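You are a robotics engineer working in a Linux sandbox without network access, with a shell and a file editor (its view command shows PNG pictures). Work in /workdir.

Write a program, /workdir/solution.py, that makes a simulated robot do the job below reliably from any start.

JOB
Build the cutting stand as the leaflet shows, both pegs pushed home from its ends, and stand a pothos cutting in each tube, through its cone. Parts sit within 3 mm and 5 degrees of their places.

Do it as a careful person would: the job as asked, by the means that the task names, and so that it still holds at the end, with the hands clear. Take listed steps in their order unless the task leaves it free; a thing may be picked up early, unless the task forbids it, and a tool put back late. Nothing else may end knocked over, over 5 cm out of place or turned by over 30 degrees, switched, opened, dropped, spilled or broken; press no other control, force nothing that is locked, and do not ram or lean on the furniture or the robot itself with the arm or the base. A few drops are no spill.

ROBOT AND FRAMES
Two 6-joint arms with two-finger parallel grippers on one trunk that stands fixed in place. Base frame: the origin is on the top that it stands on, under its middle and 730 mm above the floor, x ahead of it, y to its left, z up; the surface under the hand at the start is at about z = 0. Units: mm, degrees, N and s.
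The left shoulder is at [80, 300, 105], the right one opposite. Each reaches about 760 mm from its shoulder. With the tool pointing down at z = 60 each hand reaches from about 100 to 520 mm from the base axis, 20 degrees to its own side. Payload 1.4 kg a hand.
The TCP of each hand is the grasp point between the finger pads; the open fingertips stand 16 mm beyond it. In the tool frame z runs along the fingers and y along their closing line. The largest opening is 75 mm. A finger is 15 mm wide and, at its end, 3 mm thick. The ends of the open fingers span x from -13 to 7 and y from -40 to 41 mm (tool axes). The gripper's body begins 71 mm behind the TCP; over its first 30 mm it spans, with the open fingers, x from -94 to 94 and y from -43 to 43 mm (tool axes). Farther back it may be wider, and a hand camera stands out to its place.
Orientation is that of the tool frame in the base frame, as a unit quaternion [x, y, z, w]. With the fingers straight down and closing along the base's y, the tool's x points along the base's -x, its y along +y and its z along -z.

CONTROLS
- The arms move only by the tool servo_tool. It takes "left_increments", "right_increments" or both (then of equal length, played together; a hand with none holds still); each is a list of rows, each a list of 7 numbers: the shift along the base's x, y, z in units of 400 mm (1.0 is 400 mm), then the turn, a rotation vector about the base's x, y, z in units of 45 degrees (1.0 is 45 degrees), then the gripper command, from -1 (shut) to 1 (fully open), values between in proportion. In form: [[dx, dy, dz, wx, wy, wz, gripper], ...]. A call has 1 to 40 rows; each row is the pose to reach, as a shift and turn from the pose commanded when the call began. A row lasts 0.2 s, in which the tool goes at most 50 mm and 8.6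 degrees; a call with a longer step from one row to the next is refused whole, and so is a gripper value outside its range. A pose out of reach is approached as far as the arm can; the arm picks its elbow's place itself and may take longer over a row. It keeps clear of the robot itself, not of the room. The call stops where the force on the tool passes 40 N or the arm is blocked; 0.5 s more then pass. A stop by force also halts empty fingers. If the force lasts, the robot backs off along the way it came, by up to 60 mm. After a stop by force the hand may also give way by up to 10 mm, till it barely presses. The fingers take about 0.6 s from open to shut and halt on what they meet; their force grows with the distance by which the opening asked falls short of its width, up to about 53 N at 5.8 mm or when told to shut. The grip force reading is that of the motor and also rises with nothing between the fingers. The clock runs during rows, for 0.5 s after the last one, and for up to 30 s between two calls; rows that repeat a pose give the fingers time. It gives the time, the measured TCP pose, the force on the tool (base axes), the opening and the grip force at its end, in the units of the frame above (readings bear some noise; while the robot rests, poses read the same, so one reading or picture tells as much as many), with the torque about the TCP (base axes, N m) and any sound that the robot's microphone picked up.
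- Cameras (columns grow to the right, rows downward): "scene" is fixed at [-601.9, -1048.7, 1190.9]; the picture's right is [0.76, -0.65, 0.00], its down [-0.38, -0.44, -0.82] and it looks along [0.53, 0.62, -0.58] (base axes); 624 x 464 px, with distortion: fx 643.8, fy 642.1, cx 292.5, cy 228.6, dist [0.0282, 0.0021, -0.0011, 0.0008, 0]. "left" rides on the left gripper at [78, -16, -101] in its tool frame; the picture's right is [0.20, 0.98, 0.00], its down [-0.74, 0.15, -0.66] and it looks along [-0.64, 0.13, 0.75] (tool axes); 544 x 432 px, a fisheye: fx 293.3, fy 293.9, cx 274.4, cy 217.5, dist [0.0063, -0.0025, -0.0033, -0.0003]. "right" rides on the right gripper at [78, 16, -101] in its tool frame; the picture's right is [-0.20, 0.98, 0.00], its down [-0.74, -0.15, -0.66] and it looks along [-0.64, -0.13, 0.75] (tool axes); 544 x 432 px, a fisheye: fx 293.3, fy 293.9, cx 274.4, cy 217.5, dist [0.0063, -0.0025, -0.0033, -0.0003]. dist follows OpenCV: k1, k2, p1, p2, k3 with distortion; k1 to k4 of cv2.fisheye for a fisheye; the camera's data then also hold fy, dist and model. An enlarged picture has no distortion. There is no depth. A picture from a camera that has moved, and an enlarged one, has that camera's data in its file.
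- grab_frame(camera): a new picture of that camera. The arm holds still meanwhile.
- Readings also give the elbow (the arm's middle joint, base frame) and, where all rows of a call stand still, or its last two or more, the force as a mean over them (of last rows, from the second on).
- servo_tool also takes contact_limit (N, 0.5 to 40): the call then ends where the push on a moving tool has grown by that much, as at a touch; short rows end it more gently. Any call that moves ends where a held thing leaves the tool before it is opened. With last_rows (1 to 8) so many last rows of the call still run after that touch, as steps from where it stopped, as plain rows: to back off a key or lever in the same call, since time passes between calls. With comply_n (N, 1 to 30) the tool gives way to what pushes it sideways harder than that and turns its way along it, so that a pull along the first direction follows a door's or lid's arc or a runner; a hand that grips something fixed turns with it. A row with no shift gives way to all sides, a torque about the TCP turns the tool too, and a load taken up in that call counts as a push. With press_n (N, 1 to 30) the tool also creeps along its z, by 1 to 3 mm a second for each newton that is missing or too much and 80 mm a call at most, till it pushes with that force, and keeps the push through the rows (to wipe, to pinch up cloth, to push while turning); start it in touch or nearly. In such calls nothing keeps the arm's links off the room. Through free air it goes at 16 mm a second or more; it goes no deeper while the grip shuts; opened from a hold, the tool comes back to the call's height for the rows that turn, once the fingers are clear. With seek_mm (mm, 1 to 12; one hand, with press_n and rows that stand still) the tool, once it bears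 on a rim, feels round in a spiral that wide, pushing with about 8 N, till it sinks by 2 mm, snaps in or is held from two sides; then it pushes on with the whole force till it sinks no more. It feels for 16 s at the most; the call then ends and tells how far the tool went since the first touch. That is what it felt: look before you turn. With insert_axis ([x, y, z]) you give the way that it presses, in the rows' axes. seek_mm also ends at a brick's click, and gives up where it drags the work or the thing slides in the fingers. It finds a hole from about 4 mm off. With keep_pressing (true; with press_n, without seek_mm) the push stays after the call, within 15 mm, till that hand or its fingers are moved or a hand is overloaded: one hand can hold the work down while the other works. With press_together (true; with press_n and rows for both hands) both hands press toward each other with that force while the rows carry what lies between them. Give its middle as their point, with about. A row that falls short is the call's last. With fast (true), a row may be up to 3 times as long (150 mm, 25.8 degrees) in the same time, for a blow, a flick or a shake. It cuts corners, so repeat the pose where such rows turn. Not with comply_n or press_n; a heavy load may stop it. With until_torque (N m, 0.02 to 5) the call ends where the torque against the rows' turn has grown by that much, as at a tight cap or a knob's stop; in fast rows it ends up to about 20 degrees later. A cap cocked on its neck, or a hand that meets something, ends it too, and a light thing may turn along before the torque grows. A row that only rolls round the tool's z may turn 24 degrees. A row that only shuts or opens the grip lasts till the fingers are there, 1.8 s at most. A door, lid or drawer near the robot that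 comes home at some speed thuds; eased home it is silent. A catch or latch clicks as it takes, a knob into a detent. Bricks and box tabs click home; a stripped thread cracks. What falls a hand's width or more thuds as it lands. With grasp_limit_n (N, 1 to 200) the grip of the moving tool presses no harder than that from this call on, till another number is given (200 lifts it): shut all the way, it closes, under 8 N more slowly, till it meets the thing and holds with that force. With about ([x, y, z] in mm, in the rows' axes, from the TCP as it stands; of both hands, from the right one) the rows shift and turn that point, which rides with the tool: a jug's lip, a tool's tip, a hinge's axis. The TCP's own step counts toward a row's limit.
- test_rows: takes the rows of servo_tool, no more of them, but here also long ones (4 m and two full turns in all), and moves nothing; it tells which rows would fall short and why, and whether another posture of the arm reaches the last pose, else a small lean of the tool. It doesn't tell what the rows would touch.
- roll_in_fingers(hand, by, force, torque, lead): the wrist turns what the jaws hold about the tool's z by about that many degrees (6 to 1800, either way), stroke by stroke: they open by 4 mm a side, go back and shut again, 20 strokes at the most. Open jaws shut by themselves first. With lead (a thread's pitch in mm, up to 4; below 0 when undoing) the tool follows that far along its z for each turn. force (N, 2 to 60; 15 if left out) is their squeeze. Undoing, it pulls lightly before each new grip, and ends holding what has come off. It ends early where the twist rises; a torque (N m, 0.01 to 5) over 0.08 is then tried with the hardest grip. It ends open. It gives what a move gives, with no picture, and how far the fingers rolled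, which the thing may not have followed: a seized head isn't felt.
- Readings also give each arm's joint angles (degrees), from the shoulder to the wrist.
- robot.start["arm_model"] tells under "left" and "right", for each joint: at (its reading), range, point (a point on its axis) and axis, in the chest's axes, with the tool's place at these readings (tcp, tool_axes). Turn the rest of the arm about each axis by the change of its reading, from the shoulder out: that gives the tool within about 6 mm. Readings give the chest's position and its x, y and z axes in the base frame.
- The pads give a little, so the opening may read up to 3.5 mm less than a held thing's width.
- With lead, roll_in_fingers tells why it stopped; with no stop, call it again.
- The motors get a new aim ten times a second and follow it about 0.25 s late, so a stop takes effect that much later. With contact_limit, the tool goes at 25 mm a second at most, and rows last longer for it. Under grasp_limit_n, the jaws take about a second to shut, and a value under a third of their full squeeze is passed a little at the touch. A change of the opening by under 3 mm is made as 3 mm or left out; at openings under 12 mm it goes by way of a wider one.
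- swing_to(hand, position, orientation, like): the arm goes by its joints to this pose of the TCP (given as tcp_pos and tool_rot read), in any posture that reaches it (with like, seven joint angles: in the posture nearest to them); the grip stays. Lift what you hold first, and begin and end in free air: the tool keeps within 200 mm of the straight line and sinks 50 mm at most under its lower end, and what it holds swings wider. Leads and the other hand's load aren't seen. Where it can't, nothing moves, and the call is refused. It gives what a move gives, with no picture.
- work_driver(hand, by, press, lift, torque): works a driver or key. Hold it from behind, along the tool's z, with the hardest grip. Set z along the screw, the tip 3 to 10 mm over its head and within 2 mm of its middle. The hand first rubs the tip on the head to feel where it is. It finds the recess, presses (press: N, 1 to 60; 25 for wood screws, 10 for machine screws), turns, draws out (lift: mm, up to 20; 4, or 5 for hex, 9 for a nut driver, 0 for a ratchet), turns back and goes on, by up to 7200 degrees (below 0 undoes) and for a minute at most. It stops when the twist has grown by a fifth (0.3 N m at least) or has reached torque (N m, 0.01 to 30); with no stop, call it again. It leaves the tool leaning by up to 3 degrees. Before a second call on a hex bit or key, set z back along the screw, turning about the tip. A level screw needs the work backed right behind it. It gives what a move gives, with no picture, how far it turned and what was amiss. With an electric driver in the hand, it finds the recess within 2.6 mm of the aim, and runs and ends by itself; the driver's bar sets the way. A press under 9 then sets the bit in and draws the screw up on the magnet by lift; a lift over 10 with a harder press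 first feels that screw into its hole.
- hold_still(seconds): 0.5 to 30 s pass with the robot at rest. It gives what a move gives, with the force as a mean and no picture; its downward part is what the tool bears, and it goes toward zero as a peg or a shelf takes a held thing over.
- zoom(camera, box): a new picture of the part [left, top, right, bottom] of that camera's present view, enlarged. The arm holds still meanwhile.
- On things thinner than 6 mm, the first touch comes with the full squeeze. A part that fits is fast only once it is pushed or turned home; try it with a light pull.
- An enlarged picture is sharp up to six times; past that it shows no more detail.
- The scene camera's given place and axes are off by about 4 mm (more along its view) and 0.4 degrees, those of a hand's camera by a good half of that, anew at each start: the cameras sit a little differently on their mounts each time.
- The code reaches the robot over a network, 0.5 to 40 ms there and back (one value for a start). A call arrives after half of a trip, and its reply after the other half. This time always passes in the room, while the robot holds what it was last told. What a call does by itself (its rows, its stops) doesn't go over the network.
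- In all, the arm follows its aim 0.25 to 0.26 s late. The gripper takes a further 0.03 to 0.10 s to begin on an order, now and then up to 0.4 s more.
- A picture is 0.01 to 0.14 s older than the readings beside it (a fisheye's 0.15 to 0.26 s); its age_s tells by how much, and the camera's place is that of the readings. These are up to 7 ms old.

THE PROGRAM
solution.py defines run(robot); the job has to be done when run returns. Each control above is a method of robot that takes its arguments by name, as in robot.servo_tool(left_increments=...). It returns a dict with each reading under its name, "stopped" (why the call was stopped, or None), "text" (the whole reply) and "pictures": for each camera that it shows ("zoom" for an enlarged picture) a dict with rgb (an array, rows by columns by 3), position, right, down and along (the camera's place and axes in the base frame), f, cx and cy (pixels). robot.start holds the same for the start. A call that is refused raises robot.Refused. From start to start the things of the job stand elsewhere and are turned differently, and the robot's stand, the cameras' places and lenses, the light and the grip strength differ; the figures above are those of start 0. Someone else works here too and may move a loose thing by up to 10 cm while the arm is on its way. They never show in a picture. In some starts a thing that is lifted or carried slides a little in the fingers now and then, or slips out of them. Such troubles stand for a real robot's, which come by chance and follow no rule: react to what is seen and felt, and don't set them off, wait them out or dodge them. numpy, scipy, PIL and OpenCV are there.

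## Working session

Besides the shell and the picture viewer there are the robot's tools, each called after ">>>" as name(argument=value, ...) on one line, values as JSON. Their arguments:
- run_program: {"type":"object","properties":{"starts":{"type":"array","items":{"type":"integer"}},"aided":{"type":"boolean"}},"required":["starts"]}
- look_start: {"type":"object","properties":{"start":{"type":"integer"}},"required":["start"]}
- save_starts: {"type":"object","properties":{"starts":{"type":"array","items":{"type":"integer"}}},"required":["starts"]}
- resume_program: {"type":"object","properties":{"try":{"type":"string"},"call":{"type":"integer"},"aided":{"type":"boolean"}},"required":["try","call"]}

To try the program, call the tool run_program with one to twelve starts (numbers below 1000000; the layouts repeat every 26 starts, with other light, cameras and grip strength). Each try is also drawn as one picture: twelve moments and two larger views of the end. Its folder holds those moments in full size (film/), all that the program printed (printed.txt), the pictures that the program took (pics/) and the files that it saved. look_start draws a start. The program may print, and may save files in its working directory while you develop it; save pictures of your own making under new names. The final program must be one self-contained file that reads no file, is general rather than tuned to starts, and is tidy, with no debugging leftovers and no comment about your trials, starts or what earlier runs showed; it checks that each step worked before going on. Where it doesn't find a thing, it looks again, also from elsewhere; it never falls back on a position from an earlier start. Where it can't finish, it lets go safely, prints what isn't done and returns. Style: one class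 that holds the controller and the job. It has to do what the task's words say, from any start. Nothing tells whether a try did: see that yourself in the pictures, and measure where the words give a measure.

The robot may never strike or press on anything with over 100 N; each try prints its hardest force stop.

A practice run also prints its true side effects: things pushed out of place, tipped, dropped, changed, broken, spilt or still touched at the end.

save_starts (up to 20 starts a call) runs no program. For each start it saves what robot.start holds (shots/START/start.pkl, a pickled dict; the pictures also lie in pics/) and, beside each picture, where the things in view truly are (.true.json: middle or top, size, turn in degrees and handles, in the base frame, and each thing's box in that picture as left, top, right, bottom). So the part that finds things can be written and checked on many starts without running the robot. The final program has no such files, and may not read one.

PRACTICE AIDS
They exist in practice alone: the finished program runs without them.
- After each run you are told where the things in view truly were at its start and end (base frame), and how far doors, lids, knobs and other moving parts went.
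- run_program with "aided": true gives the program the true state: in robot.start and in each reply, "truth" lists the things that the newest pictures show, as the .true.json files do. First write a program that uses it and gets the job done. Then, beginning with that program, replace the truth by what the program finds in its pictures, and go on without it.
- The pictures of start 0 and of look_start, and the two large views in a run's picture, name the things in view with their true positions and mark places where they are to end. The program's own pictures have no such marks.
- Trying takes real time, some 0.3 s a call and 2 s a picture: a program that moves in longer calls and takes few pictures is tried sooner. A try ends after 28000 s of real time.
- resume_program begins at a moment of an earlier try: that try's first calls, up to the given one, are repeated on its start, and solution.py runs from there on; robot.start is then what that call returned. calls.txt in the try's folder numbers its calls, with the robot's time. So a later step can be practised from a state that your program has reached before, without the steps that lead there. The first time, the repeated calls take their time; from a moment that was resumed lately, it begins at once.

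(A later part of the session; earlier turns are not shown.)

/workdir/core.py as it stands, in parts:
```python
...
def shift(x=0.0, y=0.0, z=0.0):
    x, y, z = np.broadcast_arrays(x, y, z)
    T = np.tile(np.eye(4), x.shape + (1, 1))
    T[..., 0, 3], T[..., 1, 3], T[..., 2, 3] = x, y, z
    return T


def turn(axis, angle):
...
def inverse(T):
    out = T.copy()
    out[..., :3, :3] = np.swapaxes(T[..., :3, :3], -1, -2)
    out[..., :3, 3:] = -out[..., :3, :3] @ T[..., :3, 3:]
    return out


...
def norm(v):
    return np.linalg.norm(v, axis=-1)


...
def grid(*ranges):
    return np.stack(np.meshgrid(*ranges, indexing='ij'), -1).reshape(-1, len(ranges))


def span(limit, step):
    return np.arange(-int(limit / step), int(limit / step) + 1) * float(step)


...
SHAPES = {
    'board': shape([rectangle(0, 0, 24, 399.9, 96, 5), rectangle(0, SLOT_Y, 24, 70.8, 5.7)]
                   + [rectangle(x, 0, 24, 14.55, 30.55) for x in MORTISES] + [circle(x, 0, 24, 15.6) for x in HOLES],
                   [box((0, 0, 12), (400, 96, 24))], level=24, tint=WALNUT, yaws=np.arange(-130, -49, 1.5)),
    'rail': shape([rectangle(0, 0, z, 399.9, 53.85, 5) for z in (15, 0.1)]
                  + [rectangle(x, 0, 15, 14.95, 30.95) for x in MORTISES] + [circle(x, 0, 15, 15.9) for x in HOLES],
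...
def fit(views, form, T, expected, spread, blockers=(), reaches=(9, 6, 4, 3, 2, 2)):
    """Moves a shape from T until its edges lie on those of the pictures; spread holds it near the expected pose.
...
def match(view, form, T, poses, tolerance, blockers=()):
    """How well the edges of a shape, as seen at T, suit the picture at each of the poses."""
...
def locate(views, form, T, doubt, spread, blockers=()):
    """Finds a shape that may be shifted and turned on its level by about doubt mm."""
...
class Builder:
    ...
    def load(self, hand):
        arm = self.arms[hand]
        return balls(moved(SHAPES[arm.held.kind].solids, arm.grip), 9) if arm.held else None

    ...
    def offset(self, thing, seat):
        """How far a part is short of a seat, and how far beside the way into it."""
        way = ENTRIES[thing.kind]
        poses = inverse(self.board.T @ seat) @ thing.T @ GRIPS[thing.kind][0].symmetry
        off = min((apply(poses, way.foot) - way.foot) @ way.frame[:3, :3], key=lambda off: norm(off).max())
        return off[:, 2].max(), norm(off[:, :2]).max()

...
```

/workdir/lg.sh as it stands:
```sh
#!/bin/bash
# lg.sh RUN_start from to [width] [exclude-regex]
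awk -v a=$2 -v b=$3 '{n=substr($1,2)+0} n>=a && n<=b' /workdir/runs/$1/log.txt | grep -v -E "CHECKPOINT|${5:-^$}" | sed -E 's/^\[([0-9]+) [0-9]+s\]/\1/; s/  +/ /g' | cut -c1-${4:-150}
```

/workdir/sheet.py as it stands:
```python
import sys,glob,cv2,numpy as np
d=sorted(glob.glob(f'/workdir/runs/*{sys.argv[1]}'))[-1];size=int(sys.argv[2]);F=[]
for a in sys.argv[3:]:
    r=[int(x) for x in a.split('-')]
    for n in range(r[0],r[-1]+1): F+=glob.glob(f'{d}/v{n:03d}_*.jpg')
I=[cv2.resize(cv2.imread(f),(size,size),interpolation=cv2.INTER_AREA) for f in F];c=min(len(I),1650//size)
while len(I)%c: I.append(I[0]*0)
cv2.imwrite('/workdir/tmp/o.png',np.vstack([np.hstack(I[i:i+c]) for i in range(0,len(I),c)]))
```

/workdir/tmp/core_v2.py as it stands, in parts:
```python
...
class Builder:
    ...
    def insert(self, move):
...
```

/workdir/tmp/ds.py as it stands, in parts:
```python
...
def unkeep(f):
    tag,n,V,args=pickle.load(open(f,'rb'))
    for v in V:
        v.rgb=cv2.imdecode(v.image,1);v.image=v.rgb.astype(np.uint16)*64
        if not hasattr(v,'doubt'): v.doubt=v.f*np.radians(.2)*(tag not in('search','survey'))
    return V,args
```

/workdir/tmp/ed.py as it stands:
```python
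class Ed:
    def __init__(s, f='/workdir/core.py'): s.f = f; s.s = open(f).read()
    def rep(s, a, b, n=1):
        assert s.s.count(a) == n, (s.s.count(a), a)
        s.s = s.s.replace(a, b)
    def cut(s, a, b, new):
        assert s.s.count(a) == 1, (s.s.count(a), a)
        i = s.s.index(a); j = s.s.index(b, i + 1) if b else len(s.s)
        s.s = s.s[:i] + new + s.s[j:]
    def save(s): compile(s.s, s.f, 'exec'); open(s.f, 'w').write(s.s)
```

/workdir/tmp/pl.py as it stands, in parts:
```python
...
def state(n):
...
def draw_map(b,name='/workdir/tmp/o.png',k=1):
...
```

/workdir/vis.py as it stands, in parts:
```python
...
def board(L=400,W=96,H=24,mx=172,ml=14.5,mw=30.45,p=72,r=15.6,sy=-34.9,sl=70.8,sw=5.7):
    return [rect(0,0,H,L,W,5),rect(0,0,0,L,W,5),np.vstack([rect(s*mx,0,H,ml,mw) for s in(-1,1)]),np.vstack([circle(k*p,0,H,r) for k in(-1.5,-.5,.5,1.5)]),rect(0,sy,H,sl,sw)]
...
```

View /workdir/tmp/o.png

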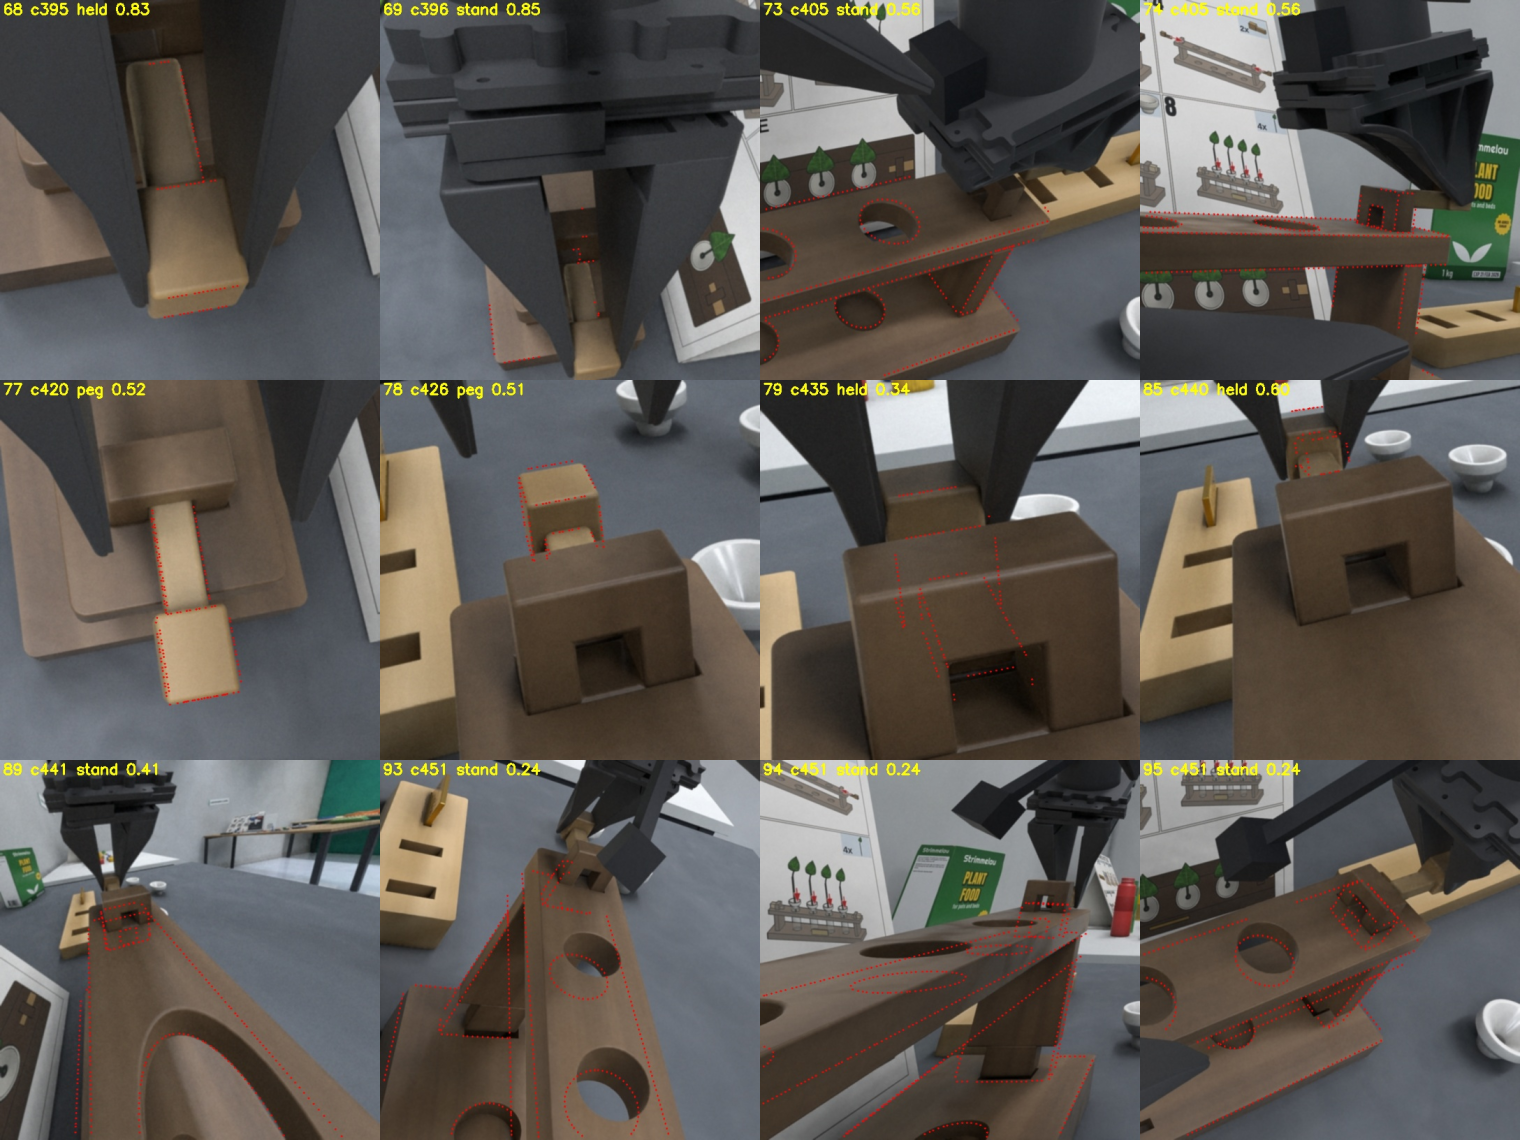

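```bash
cd /workdir; python3 - <<'E'
import sys; sys.path.insert(0,'/workdir/tmp')
from ed import Ed
e=Ed()
e.rep("if -way.leeway[0] - 2 < gap < way.depth - 2 and aside","if -way.leeway[0] - 2 < gap < way.depth + (4 if thing.kind == 'peg' else -2) and aside")
e.rep("""        T, peg.lost = self.board.T @ seat @ move.grip, True
""","""        T, peg.lost = self.board.T @ seat @ shift(x=min(20 - self.offset(peg, seat)[0], 0)) @ move.grip, True
""")
e.save()
E
cat > tmp/t1.py <<'E'
from ds import *
import core
for d,re in ((.2,(9,6,4,3,2,2)),(.4,(9,6,4,3,2,2)),(.4,(9,7,5,4,3,3,2,2)),(.8,(9,7,5,4,3,3,2,2))):
  core.fit.__defaults__=((),re); out=[]
  for k in (97,122,103,116,128):
    V,a=unkeep(f'/workdir/runs/028_start105/k{k:03d}.pkl'); name,T,spread,bl,old=a
    for v in V: v.doubt=v.f*np.radians(d)
    r=locate(V,SHAPES[name],T,12,spread,bl); out.append(f'{r.share:.2f} {r.T[:3,3]}')
  print(d,len(re),V[0].f,*out)
E
cd tmp; python3 t1.py; cd ..;  grep -E "===|FAILED|REFUSED|REPLY" runs/028_start109/log.txt | cut -c1-200 | grep -v "mount ===" | tail -22 | cut -c1-175; cat tmp/pl.py
```

```text
0.2 6 722.2 0.46 [218.68 236.29  13.51] 0.45 [221.14 235.    14.75] 0.18 [362.64 201.26  18.66] 0.31 [427.76  99.61  -0.72] 0.30 [425.1  244.38  -0.67]
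0.4 6 722.2 0.46 [218.75 236.51  13.4 ] 0.44 [221.81 234.94  14.07] 0.18 [362.83 201.77  18.29] 0.32 [428.14  99.81  -0.66] 0.31 [425.21 244.3   -0.62]
0.4 8 722.2 0.46 [218.77 236.48  13.36] 0.45 [221.79 235.23  14.09] 0.18 [362.97 201.77  17.95] 0.31 [427.75  99.38  -0.71] 0.29 [425.3  244.42  -0.62]
0.8 8 722.2 0.47 [218.85 236.75  12.55] 0.50 [221.36 235.55  14.14] 0.19 [363.01 201.77  17.88] 0.25 [427.35  97.62  -0.63] 0.30 [425.11 244.15  -0.52]
[275 613s] === missing ['tube'] cpu 80.99178875
[288 638s] === take cutting22 (425.1,73.2,27.3 yaw 11.2 tilt 86.4) right[1] cost 10.6 RELAY (172.5,-244.1,5.0 yaw -176.5 tilt 90.0) tcp [-11.   7. 135.] lean 90 a [ 72.  64.  
[306 674s] === TROUBLE the fingers missed the cutting ['take', 'take']
[362 769s] find_lost === cutting22 loose host None (511.6,156.4,93.5 yaw -127.5 tilt 124.4)
[363 770s] === take upright8 (498.9,-372.7,6.9 yaw -70.6 tilt 0.0) right[0] cost 3.2 seat 172 tcp [ 0.  0. 66.] lean 30 a [-12.  24.  90.  41. -15. -28.]
[396 857s] === take upright7 (478.9,-316.1,6.9 yaw -70.6 tilt 0.0) right[0] cost 3.8 seat -172 tcp [ 0.  0. 66.] lean 60 a [-10.   4. 133. -12. -25. -16.]
[426 932s] === take rail5 (269.6,-39.0,-0.0 yaw -86.6 tilt 0.0) right[0] cost 5.0 seat 0 tcp [ 6. -0. 18.] lean 30 a [ 44.   7. 125.  28. -22. -45.]
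[472 1049s] === take peg15 (330.8,-297.1,0.4 yaw -2.1 tilt 0.0) right[0] cost 5.2 seat 174 tcp [-16.   0.  18.] lean 14 a [  1.  -1. 131.  37.   1.   3.]
[518 1144s] squeeze_home === peg15 SEATED host board (382.2,-205.6,100.5 yaw 86.6 tilt 0.2)
[519 1145s] === take peg14 (222.9,238.4,-0.2 yaw -49.6 tilt 0.0) right[0] cost 6.8 seat -174 tcp [-5. -0. 17.] lean 49 a [ 64.  56.  55.  44. -44. -56.]
[572 1265s] squeeze_home === peg14 SEATED host board (404.5,142.0,100.9 yaw -93.4 tilt 0.1)
[573 1266s] === take plate9 (523.8,-443.4,11.9 yaw -70.6 tilt 0.0) right[0] cost 8.6 seat 0 tcp [-0. -8. 34.] lean 50 a [-26.  25. 104.  13. -33. -34.]
[608 1360s] === take tube16 (180.5,99.5,0.0 yaw -0.0 tilt 0.1) right[0] cost 3.4 seat 108 tcp [ -1.  -2. 102.] lean 30 a [73. 14. 97. 39. -2. -2.]
[642 1446s] === take tube18 (148.5,244.1,-0.0 yaw -0.0 tilt 0.1) right[0] cost 4.7 seat 36 tcp [ -0.  -4. 101.] lean 50 a [78. 29. 86. 16. -9. -7.]
[674 1532s] === take tube17 (584.0,282.1,-0.0 yaw 0.0 tilt 0.0) left[0] cost 3.9 seat -36 tcp [ -3.   0. 102.] lean 40 a [-2. 31. 79. 32. -2. -2.]
[800 1719s] === missing [] cpu 133.311259207
[801 1725s] === TROUBLE no tube can be brought to its seat []
[802 1730s] === TROUBLE no tube can be brought to its seat []
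[803 1735s] === TROUBLE no tube can be brought to its seat []
import time,os
os.environ['OMP_NUM_THREADS']='1'
from ds import *
np.set_printoptions(precision=1)
def state(n):
    F=[f'/workdir/tmp/st/{n}.pkl'] if '_' not in str(n) else glob.glob(f'/workdir/state/{n}*')
    b=Builder.__new__(Builder);b.__dict__.update(pickle.load(open(F[0],'rb'))[1]);b.measured=lambda t:True;b.searching=False
    for t in b.things:
        t.moves=getattr(t,'moves',0);t.lost=getattr(t,'lost',False)
        if t.kind=='cutting': t.T=shift(z=max(2.7-apply(t.T,CUTTING_OUTLINE[:2])[:,2].min(),0))@t.T
    if not hasattr(b,'tabletop'): b.tabletop=np.vstack([grid((60,),(-330,330)),corners(b.solids(b.things))[:,:2]])
    for a in b.arms.values(): a.bearing=np.zeros(6)
    return b
def desc(b,m):
    if m is None: return 'NONE'
    G=m.grip;f=[i for i,p in enumerate(GRIPS[m.thing.kind]) if p is m.part][0]
    return f"{m.thing.kind[:3]}{m.thing.serial}({m.thing.T[0,3]:.0f},{m.thing.T[1,3]:.0f}) {m.hand[0]}{f} c{m.cost:.0f} L{np.degrees(np.arccos(-G[2,2])):.0f}"+('' if m.seat is not None else '>({:.0f},{:.0f})'.format(*m.leave.stations[0][:2,3]))
def draw_map(b,name='/workdir/tmp/o.png',k=1):
    im=np.full((800*k,1600*k,3),255,np.uint8)
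    def px(P): return np.c_[(800-P[:,1])*k,(760-P[:,0])*k].astype(np.int32)
    for a in b.arms.values(): cv2.circle(im,tuple(px(a.foot[None,:3,3])[0].tolist()),50*k,(0,0,0),1)
    for t in b.things:
        for s in b.solids([t]): cv2.polylines(im,[cv2.convexHull(px(corners([s])))],True,(0,140,0) if t.kind=='cutting' else (0,0,200),1)
        cv2.putText(im,f'{t.kind[:2]}{t.serial}',tuple(px(t.T[None,:3,3])[0].tolist()),0,.5*k,(200,0,0))
    if name: cv2.imwrite(name,im)
    return im
def simulate(n,verbose=False,b=None):
    b=b or state(n);t0=time.time();out=[];worst=0
    for kind,seats in STEPS.items():
        for it in range(len(seats)+8):
            free=b.free_seats(kind)
            if not free or not b.loose(kind): break
            t1=time.time();m=b.next_move(kind,free);worst=max(worst,time.time()-t1)
            if not m: pickle.dump((0,{k:v for k,v in b.__dict__.items() if k!='measured'}),open(f'/workdir/tmp/st/{n}s.pkl','wb'));return out+[f'STUCK {kind} '+str([(t.serial,t.T[:3,3].round().tolist()) for t in b.loose(kind)])],b
            if verbose or m.seat is None or m.cost>FAIR_COST: out.append(desc(b,m))
            t=m.thing
            if m.seat is None:
                t.T=shift(*b.rng.normal(size=2)*2,-2.3*(t.kind=='cutting'))@m.leave.stations[0]@m.turn;t.host=None;t.moves+=1
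            else:
                t.T=b.board.T@m.seat@m.turn;t.seat=m.seat;t.host=b.board
                if kind=='cutting': t.T=t.T@shift(z=92)@turn('x',-7)@shift(z=-92)
        else: return out+['LOOP '+kind],b
    return out+[f'ok {time.time()-t0:.0f}s worst {worst:.0f}s'],b
if __name__=='__main__':
    for n in sys.argv[1:]:
        if n!='-v': print(n,' | '.join(simulate(n,'-v' in sys.argv)[0]),flush=True)
```

```bash
cd /workdir; python3 - <<'E'
import sys; sys.path.insert(0,'/workdir/tmp')
from ed import Ed
e=Ed()
e.rep('''def fit(views, form, T, expected''','''def best_nudge(view, form, T, blockers):
    """The shift of a picture, within the doubt about its camera's aim, at which it suits a shape best."""
    nudges = grid(span(3, 0.4), span(3, 0.4))
    u, v = np.degrees(nudges * view.doubt / view.f).T
    poses = view.C @ turn('y', u) @ turn('x', -v) @ inverse(view.C) @ T
    return nudges[(match(view, form, T, poses, 3, blockers) - 0.006 * norm(nudges) ** 2).argmax()] * view.doubt


def fit(views, form, T, expected''')
e.rep("""    result, nudges = Record(T=T, share=0.0, count=0, information=np.zeros((6, 6))), np.zeros((len(views), 2))
    spread = np.r_[spread, np.repeat([view.doubt * (len(views) > 1) + 0.001 for view in views], 2)]
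""","""    result, doubts = Record(T=T, share=0.0, count=0, information=np.zeros((6, 6))), [view.doubt * (len(views) > 1) for view in views]
    nudges = np.array([best_nudge(view, form, T, blockers) if doubt else (0, 0) for view, doubt in zip(views, doubts)])
    spread = np.r_[spread, np.repeat(doubts, 2) + 0.001]
""")
e.save()
E
cat > tmp/t1.py <<'E'
from ds import *
import core,time
for d,re in ((.2,(9,6,4,3,2,2)),(.25,(6,4,4,3,2,2))):
  core.fit.__defaults__=((),re); out=[]; t=time.time()
  for k in (97,122,103,116,128):
    V,a=unkeep(f'/workdir/runs/028_start105/k{k:03d}.pkl'); name,T,spread,bl,old=a
    for v in V: v.doubt=v.f*np.radians(d)
    r=locate(V,SHAPES[name],T,12,spread,bl); out.append(f'{r.share:.2f} {r.T[:3,3]}')
  print(d,len(re),time.time()-t,*out)
E
cd tmp; python3 t1.py; grep CHECKP ../runs/028_start109/log.txt | tail -1; python3 - <<'E'
from pl import *
ims=[]
import glob
f=sorted(glob.glob('/workdir/state/109_*'),key=lambda f:float(f[:-4].split('_')[-1]))[-1]
b=state(f.split('/')[-1]); ims.append(draw_map(b,None))
im=cv2.imread(sorted(glob.glob('/workdir/runs/028_start109/film/*'))[0]); print(im.shape)
ims.append(cv2.resize(cv2.imread('/workdir/shots/5/pics/000_scene.png'),(1076,800)))
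cv2.imwrite('o.png',cv2.resize(np.hstack(ims),None,fx=.65,fy=.65,interpolation=cv2.INTER_AREA))
E
```

```text
0.2 6 6.910845994949341 0.67 [220.07 236.    16.24] 0.64 [220.13 235.73  17.12] 0.18 [362.49 201.42  18.88] 0.30 [428.44  97.88  -0.86] 0.25 [424.53 244.41  -1.13]
0.25 6 6.768085956573486 0.68 [220.05 236.04  16.17] 0.67 [220.35 235.66  17.35] 0.18 [362.71 201.8   18.5 ] 0.23 [427.68  97.75  -0.14] 0.30 [424.21 244.81  -1.53]
[803 1732s] CHECKPOINT tube call 803 109_1813.8
(400, 640, 3)
```

View /workdir/tmp/o.png

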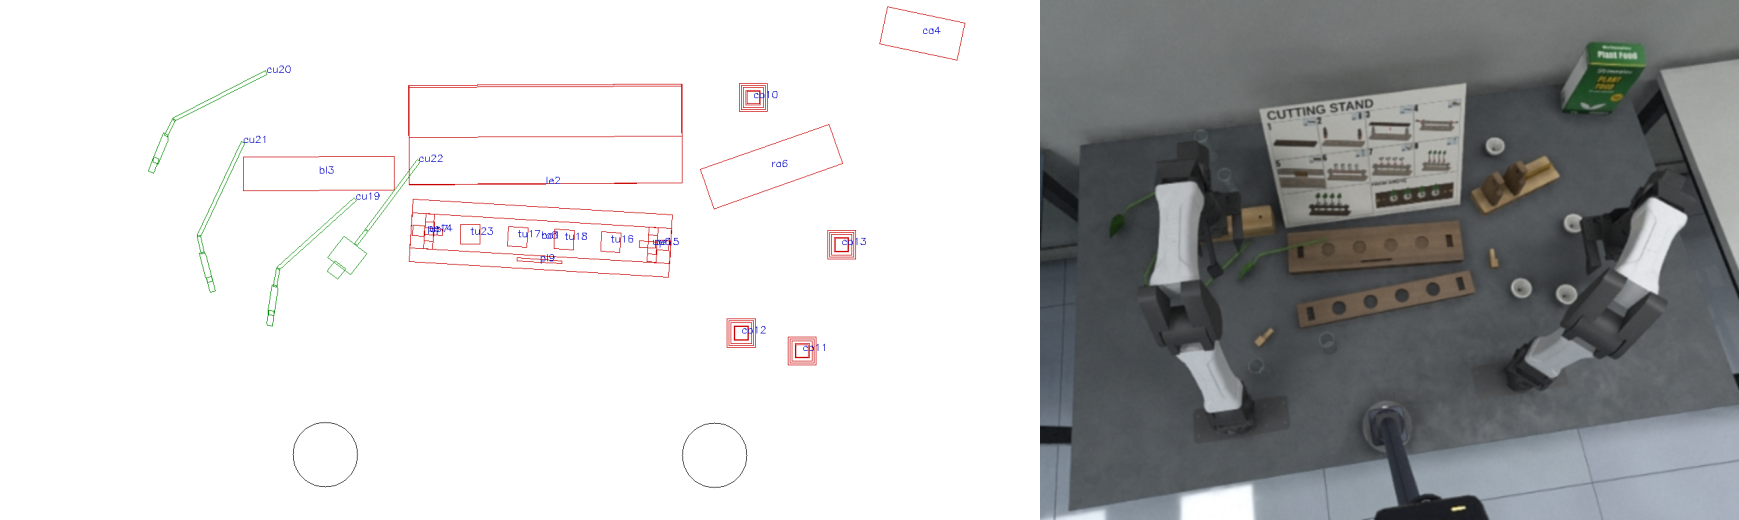

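```bash
cd /workdir; ./lg.sh 028_start109 276 362 170 "warmth" | head -24;  ./lg.sh 028_start109 100 275 120 "warmth" | grep -E "tube|scan" | head -30
```

```text
288 fit_cutting 4 pic 25 score 0.92 [ 0.4 1.2 0.2 -0.1 -0. 0.3] (425.1,73.2,27.3 yaw 11.2 tilt 86.4)
288 === take cutting22 (425.1,73.2,27.3 yaw 11.2 tilt 86.4) right[1] cost 10.6 RELAY (172.5,-244.1,5.0 yaw -176.5 tilt 90.0) tcp [-11. 7. 135.] lean 90 a [ 72. 64. 62. -4
289 set_fingers right 15 -> 14.9 force 0.0
294 settle False [-1.2 -0.8 -5.8] rot [-0.8 0.4 -0. ]
295 fit_cutting 6 pic 26 score 0.92 [ 1.3 0.5 -1.3 0.3 0.5 5.9] (424.9,71.9,26.2 yaw 11.3 tilt 86.6)
299 settle True [-0. -0.8 -0.3] rot [-0.1 -0. 0. ]
301 settle True [-0.1 0.4 0.8] rot [-0.3 -0. -0.1]
302 set_fingers right 0 -> 0.0 force 0.0
304 set_fingers right 15 -> 14.9 force 0.1
306 settle False [0.1 1.5 1.7] rot [ 0.5 -0.2 0.2]
306 === TROUBLE the fingers missed the cutting ['take', 'take']
323 fit_cutting 4 pic 30 score 0.42 [ 14.6 -3.2 6. -5.4 -13.4 -7.7] (454.2,84.9,10.4 yaw 27.1 tilt 81.3)
347 search k031 11 (array([218., -60.]), array([558.7, 429.2]))
362 fit_cutting 4 pic 35 score 0.81 [-0.8 -0.4 1.4 -1. 1.1 4.1] (511.6,156.4,93.5 yaw -127.5 tilt 124.4)
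362 find_lost === cutting22 loose host None (511.6,156.4,93.5 yaw -127.5 tilt 124.4)
178 scan 30 ['leaflet', 'block', 'carton', 'rail', 'rack', 'cone', 'peg', 'tube', 'cutting', 'upright', 'plate']
178 locate tube 6 pic 12 share 0.71 n 386 moved [ 0.5 -0.5 0. 0.1 -0. -0. ] (180.5,99.5,0.0 yaw -0.0 tilt 0.1)
178 locate tube 6 pic 12 share 0.22 n 94 moved [2. 0.5 0.1 0. 0. 0. ] (648.0,-645.5,0.1 yaw 0.0 tilt 0.0)
178 locate tube 6 pic 12 share 0.58 n 249 moved [ 0. 0.1 -0. 0. 0. 0. ] (584.0,282.1,-0.0 yaw 0.0 tilt 0.0)
178 locate tube 6 pic 12 share 0.79 n 414 moved [ 0.5 2.1 -0. 0.1 -0. 0. ] (148.5,244.1,-0.0 yaw -0.0 tilt 0.1)
178 locate tube 6 pic 12 share 0.18 n 66 moved [ 0.7 0.2 0. -0. 0. 0. ] (376.7,-493.8,0.0 yaw -0.0 tilt 0.0)
178 locate tube 6 pic 12 share 0.19 n 75 moved [ 0.5 0.5 0. -0. 0. -0. ] (562.5,-381.5,0.0 yaw -0.0 tilt 0.0)
178 locate tube 6 pic 12 share 0.15 n 52 moved [ 1.3 -0.1 -0. 0. 0. -0. ] (261.3,61.9,-0.0 yaw 0.0 tilt 0.0)
178 locate tube 6 pic 12 share 0.47 n 183 moved [ 4.4 -0.6 0.1 0. 0. 0. ] (686.4,331.4,0.1 yaw 0.0 tilt 0.0)
189 locate tube 3 pic 15 share 0.40 n 468 moved [ 2.1 -0.8 -0.2 -0. 0. 0. ] (688.5,330.6,-0.0 yaw -0.0 tilt 0.0)
221 scan 10 ['tube']
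221 locate tube 6 pic 15 share 0.20 n 93 moved [ 0.4 0.5 -0. -0. 0. 0. ] (646.4,-645.5,-0.0 yaw -0.0 tilt 0.0)
221 locate tube 6 pic 15 share 0.45 n 200 moved [ 4.4 -1.3 0.2 -0. 0. -0. ] (686.4,330.7,0.2 yaw -0.0 tilt 0.0)
231 locate tube 3 pic 18 share 0.48 n 494 moved [ 1.4 -0.8 0.1 -0.1 -0. -0. ] (687.8,329.9,0.3 yaw 0.0 tilt 0.1)
265 scan 10 ['tube']
265 locate tube 6 pic 18 share 0.20 n 93 moved [ 0.4 0.5 -0. -0. 0. 0. ] (646.4,-645.5,-0.0 yaw -0.0 tilt 0.0)
265 locate tube 6 pic 18 share 0.46 n 263 moved [ 4.4 0.2 0.1 -0. 0. -0. ] (686.4,332.2,0.1 yaw -0.0 tilt 0.0)
275 locate tube 3 pic 21 share 0.45 n 517 moved [ 1.3 -2.4 -0.3 -0.1 0. -0. ] (687.7,329.7,-0.2 yaw -0.0 tilt 0.1)
275 16 tube (180.5,99.5,0.0 yaw -0.0 tilt 0.1)
275 17 tube (584.0,282.1,-0.0 yaw 0.0 tilt 0.0)
275 18 tube (148.5,244.1,-0.0 yaw -0.0 tilt 0.1)
275 === missing ['tube'] cpu 80.99178875
```

```bash
cd /workdir; python3 sheet.py 028_start109 400 24-28 33-35; sed -n 822,900p core.py
```

```text
    return green, count


def greenness(views, maps, poses):
    """How well a cutting at each of the poses suits the views."""
    green, count = green_marks(views, maps, poses)
    return (green + 0.1) / (count + 0.3) @ CUTTING_MARKS[:, 3] / CUTTING_MARKS[:, 3].clip(0).sum()


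def green_share(views, maps, T):
    """The share of a cutting's marks in sight that look green; less if few are in sight."""
    green, count = green_marks(views, [softened(m, 0.3) for m in maps], T[None])
    weight = CUTTING_MARKS[:, 3].clip(0)
    return float(green[0] @ weight / max(count[0] @ weight, 4))


def fit_cutting(views, maps, T, pivot, spread, rng, lying=False):
    """Shifts a cutting and turns it about a pivot, by about the spread, to where it suits the views best."""
    doubt = max(spread[:3])
    mean, scatter, cutting = np.zeros(6), np.diag(np.array(spread, float)) ** 2, inverse(pivot) @ T
    for blur in (doubt, doubt / 2, 1.0):
        soft = [softened(m, blur * v.f / norm(v.C[:3, 3] - T[:3, 3]), 1) for v, m in zip(views, maps)]
        for _ in range(7):
            steps = rng.multivariate_normal(mean, scatter, 300)
            poses = pivot @ twist(steps) @ cutting
            lowest = apply(poses, CUTTING_OUTLINE)[..., 2].min(1)
            scores = greenness(views, soft, poses) - 0.002 * norm(steps / spread) ** 2 * (not lying)
            best = steps[np.argsort(scores + lying * (0.01 * lowest.clip(max=0) - 0.001 * lowest.clip(0, 25)))[-30:]]
            mean, scatter = best.mean(0), 0.4 * scatter + 0.8 * np.cov(best.T)
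    T = pivot @ twist(mean) @ cutting
    return T, greenness(views, [softened(m, 0.3) for m in maps], T[None])[0]


def fit_lying_cutting(views, maps, T, doubt, rng):
    T, score = fit_cutting(views, maps, T, T @ shift(z=STEM / 2), doubt * np.array([1, 1, 1, 0.6, 0.6, 3]), rng, True)
    return shift(z=max(2.7 - apply(T, CUTTING_OUTLINE[:2])[:, 2].min(), 0)) @ T, score


def fit_standing_cutting(views, maps, seat, rng):
    """Finds a cutting that leans in its cone, or has stopped short on its way in."""
    n, neck = 6000, shift(z=92)
    lean = twist(np.c_[rng.normal(0, 3, (n, 2)), rng.exponential(60, n) * (rng.random(n) < 0.3), rng.normal(0, 5, (n, 2)), np.zeros(n)])
    poses = seat @ neck @ lean @ turn('z', rng.uniform(0, 360, n)) @ inverse(neck)
    order = np.argsort(-greenness(views, [softened(m, 5) for m in maps], poses))[:3]
    return max((fit_cutting(views, maps, T, T @ neck, np.array([3, 3, 6, 3, 3, 15]), rng) for T in poses[order]), key=lambda result: result[1])


def stem_guesses(view, chart):
    """Poses for a cutting along each thin green line of a view."""
    size = int(11 * view.f / (1.3 * view.C[2, 3])) | 1
    mask = (chart[..., 0] > 0.5).astype(np.uint8)
    leaves = cv2.dilate(cv2.morphologyEx(mask, cv2.MORPH_OPEN, np.ones((size, size))), np.ones((size, size)))
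    lines = cv2.HoughLinesP(mask & ~leaves, 1, np.pi / 360, 4 * size, minLineLength=5 * size, maxLineGap=2 * size)
    kept, heights = [], grid((3, 12, 25, 45, 60, 80, 100), (3, 12, 24, 40, 55))
    for ends in sorted([] if lines is None else lines.reshape(-1, 2, 2), key=lambda e: -norm(e[1] - e[0])):
        if all(abs(np.linalg.det([unit(k[1] - k[0]), ends.mean(0) - k[0]])) > size for k in kept):
            kept.append(ends)
    out = []
    for ends in kept + [k[::-1] for k in kept]:
        rays = np.c_[(ends - view.centre) / view.f, (1, 1)] @ view.C[:3, :3].T
        points = view.C[:3, 3] + rays * ((heights - view.C[2, 3]) / rays[:, 2])[..., None]
        way = unit(points[:, 1] - points[:, 0])
        along = turn('z', np.degrees(np.arctan2(way[:, 1], way[:, 0]))) @ turn('y', np.degrees(np.arccos(way[:, 2])))
        poses = np.vstack([shift(*points[:, 0].T) @ along, shift(*points[:, 1].T) @ along @ shift(z=-STEM)])
        poses = (poses[:, None] @ turn('z', np.arange(0, 360, 30))).reshape(-1, 4, 4)
        out.append(poses[apply(poses, CUTTING_OUTLINE)[..., 2].min(1) > -12])
    return out


def spot_cuttings(views, maps, region, count, rng):
    """The likeliest poses of lying cuttings, each with its score."""
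    soft = [softened(m, 2) for m in maps]
    guesses = [poses[greenness(views, soft, poses).argmax()] for v, m in zip(views, maps) for poses in stem_guesses(v, m)]
    guesses = np.array([T for T in guesses if ((T[:2, 3] > region[0] - 80) & (T[:2, 3] < region[1] + 80)).all()])
    found = []
    for _ in range(count if len(guesses) else 0):
        order = np.argsort(-greenness(views, soft, guesses))[:3]
        found.append(max((fit_lying_cutting(views, maps, guesses[i], 4, rng) for i in order), key=lambda result: result[1]))
        for view, *charts in zip(views, maps, soft):
```

View /workdir/tmp/o.png

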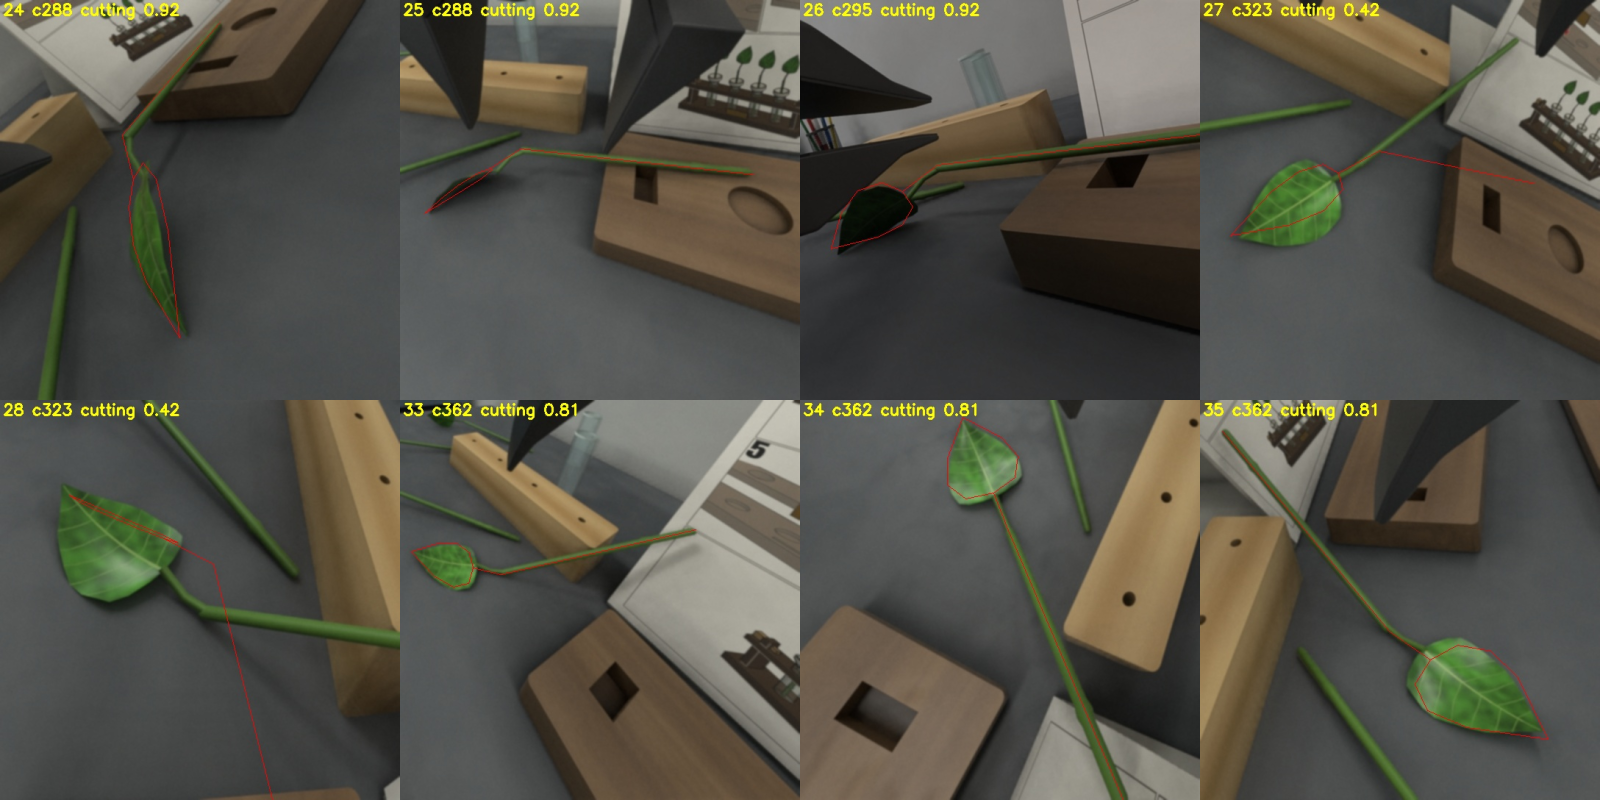

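```bash
cd /workdir; python3 - <<'E'
import json
for t in json.load(open('shots/11/pics/000_scene.true.json')):
    if 'cutting' in t['name'] or 'block' in t['name']: print(t)
E
grep -E "^\[1[78][0-9] .*(block|cutting|missing)" runs/028_start115/log.txt | cut -c1-150 | tail -8; cat tmp/why.py; cd tmp; python3 - <<'E'
from pl import *
ims=[]
for n in (2,20,24,6,16,17):
    b=state(f'{n}s'); im=draw_map(b,None); cv2.putText(im,str(n),(20,60),0,2,(0,0,0),3); ims.append(cv2.resize(im[:740,60:1540],None,fx=.6,fy=.6,interpolation=cv2.INTER_AREA))
cv2.imwrite('o.png',np.vstack([np.hstack(ims[i:i+2]) for i in (0,2,4)]))
E
grep STUCK plan_all.txt | sed 's/ .*STUCK/ STUCK/'
```

```text
[181 260s] scan 30 ['leaflet', 'block', 'carton', 'rail', 'rack', 'cone', 'peg', 'tube', 'cutting', 'upright', 'plate']
[181 285s] locate block 6 pic 12 share 0.73 n 459 moved [ 1.6 -1.6  0.2 -0.1  0.   0.7] (451.5,335.3,0.2 yaw -86.3 tilt 0.1)
from pl import *
from collections import Counter
def why(b,t,part,T=None,turns=None,hands=SIDE,rise=(0,)):
    T=t.T if T is None else T;turns=part.symmetry if turns is None else turns
    g,k=grid(np.arange(len(part.grips)),np.arange(len(turns))).T
    for h in hands:
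      for r in rise:
        P=shift(z=r)@T@turns[k]@part.grips[g];a=b.solve(h,P);s=b.slack(h,a)
        f=hand_balls(h,part.opening);low=apply(P,f[:,:3])[...,2].min(1)
        i=np.flatnonzero((s>1.5)&(low>-.3))
        if not len(i): print('  ',h,r,'no reach; best slack',s[low>-.3].max().round(1) if (low>-.3).any() else None, a[np.argmax(np.where(low>-.3,s,-999))].round(),'reachable but low',low[s>1.5].max().round(1) if (s>1.5).any() else None);continue
        groups=[(f'{o.kind}{o.serial}',b.solids([o])) for o in b.things if o is not t]+[('room',b.room),('arm',moved(b.arm_solids(OTHER[h],a=parked(OTHER[h])),np.eye(4),8))]
        i=i[::len(i)//300+1]
        G=np.array([b.clearance(h,a[i],S,part.opening,floor=-50,far=20) for _,S in groups]);fl=b.clearance(h,a[i],[],part.opening,far=20);sf=b.clearance(h,a[i],[],part.opening,floor=-50,far=20)
        G=np.vstack([sf,G,fl+2]);names=['self']+[n for n,_ in groups]+['floor']
        o=np.argsort(-G.min(0))[:3]
        print('  ',h,r,len(i),'reach; ok',(G.min(0)>3).sum(),[(names[G[:,j].argmin()],round(G[:,j].min(),1),'lean',round(np.degrees(np.arccos(-part.grips[g[i[j]]][2,2]))),'at',part.grips[g[i[j]]][:3,3].round().tolist()) for j in o])
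def case(n,serial,strip=(),rise=(0,)):
    b=state(n);t=[t for t in b.things if t.serial==serial][0]
    b.things=[o for o in b.things if o is t or o.kind not in strip]
    print(n,t.kind,serial,t.T[:3,3].round(),'z',t.T[:3,2].round(2),'yaw',yaw_of(t.T).round(),'lying_on',[o.serial for o in b.lying_on(t)])
    for p in GRIPS[t.kind]: why(b,t,p,turns=turn('z', [(np.degrees(np.arctan2(t.T[2, 1], t.T[2, 0])) + 7.5) % 15 - 7.5]) if t.kind=='cutting' else None,rise=rise,hands=[nearer_hand(t.T[None,:3,3])] if t.T[0,3]>250 and abs(t.T[1,3])>150 else SIDE)
    return b,t
if __name__=='__main__':
    S=('tube','cone','peg','rail','upright','plate')
    for n,s in ((2,21),(2,23),(4,21),(8,21),(20,21),(20,22),(22,20),(22,21),(22,23),(23,21),(24,21),(24,22),(6,15)): case(n,s,S)
    for n,s in ((3,10),(13,14),(16,11),(15,7),(18,10),(0,15)): case(n,s)
2 STUCK cutting [(21, [556.0, 440.0, 16.0]), (23, [690.0, 423.0, 5.0])]
6 STUCK cone [(22, [679.0, -36.0, 0.0])]
10 STUCK tube [(19, [732.0, 782.0, -0.0])]
16 STUCK peg [(11, [681.0, -578.0, -0.0])]
17 STUCK peg [(15, [335.0, -445.0, 0.0])]
20 STUCK cutting [(22, [193.0, -1.0, 7.0])]
24 STUCK cutting [(22, [410.0, 554.0, 5.0])]Traceback (most recent call last):
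  File "<stdin>", line 3, in <module>
TypeError: string indices must be integers, not 'str'
```

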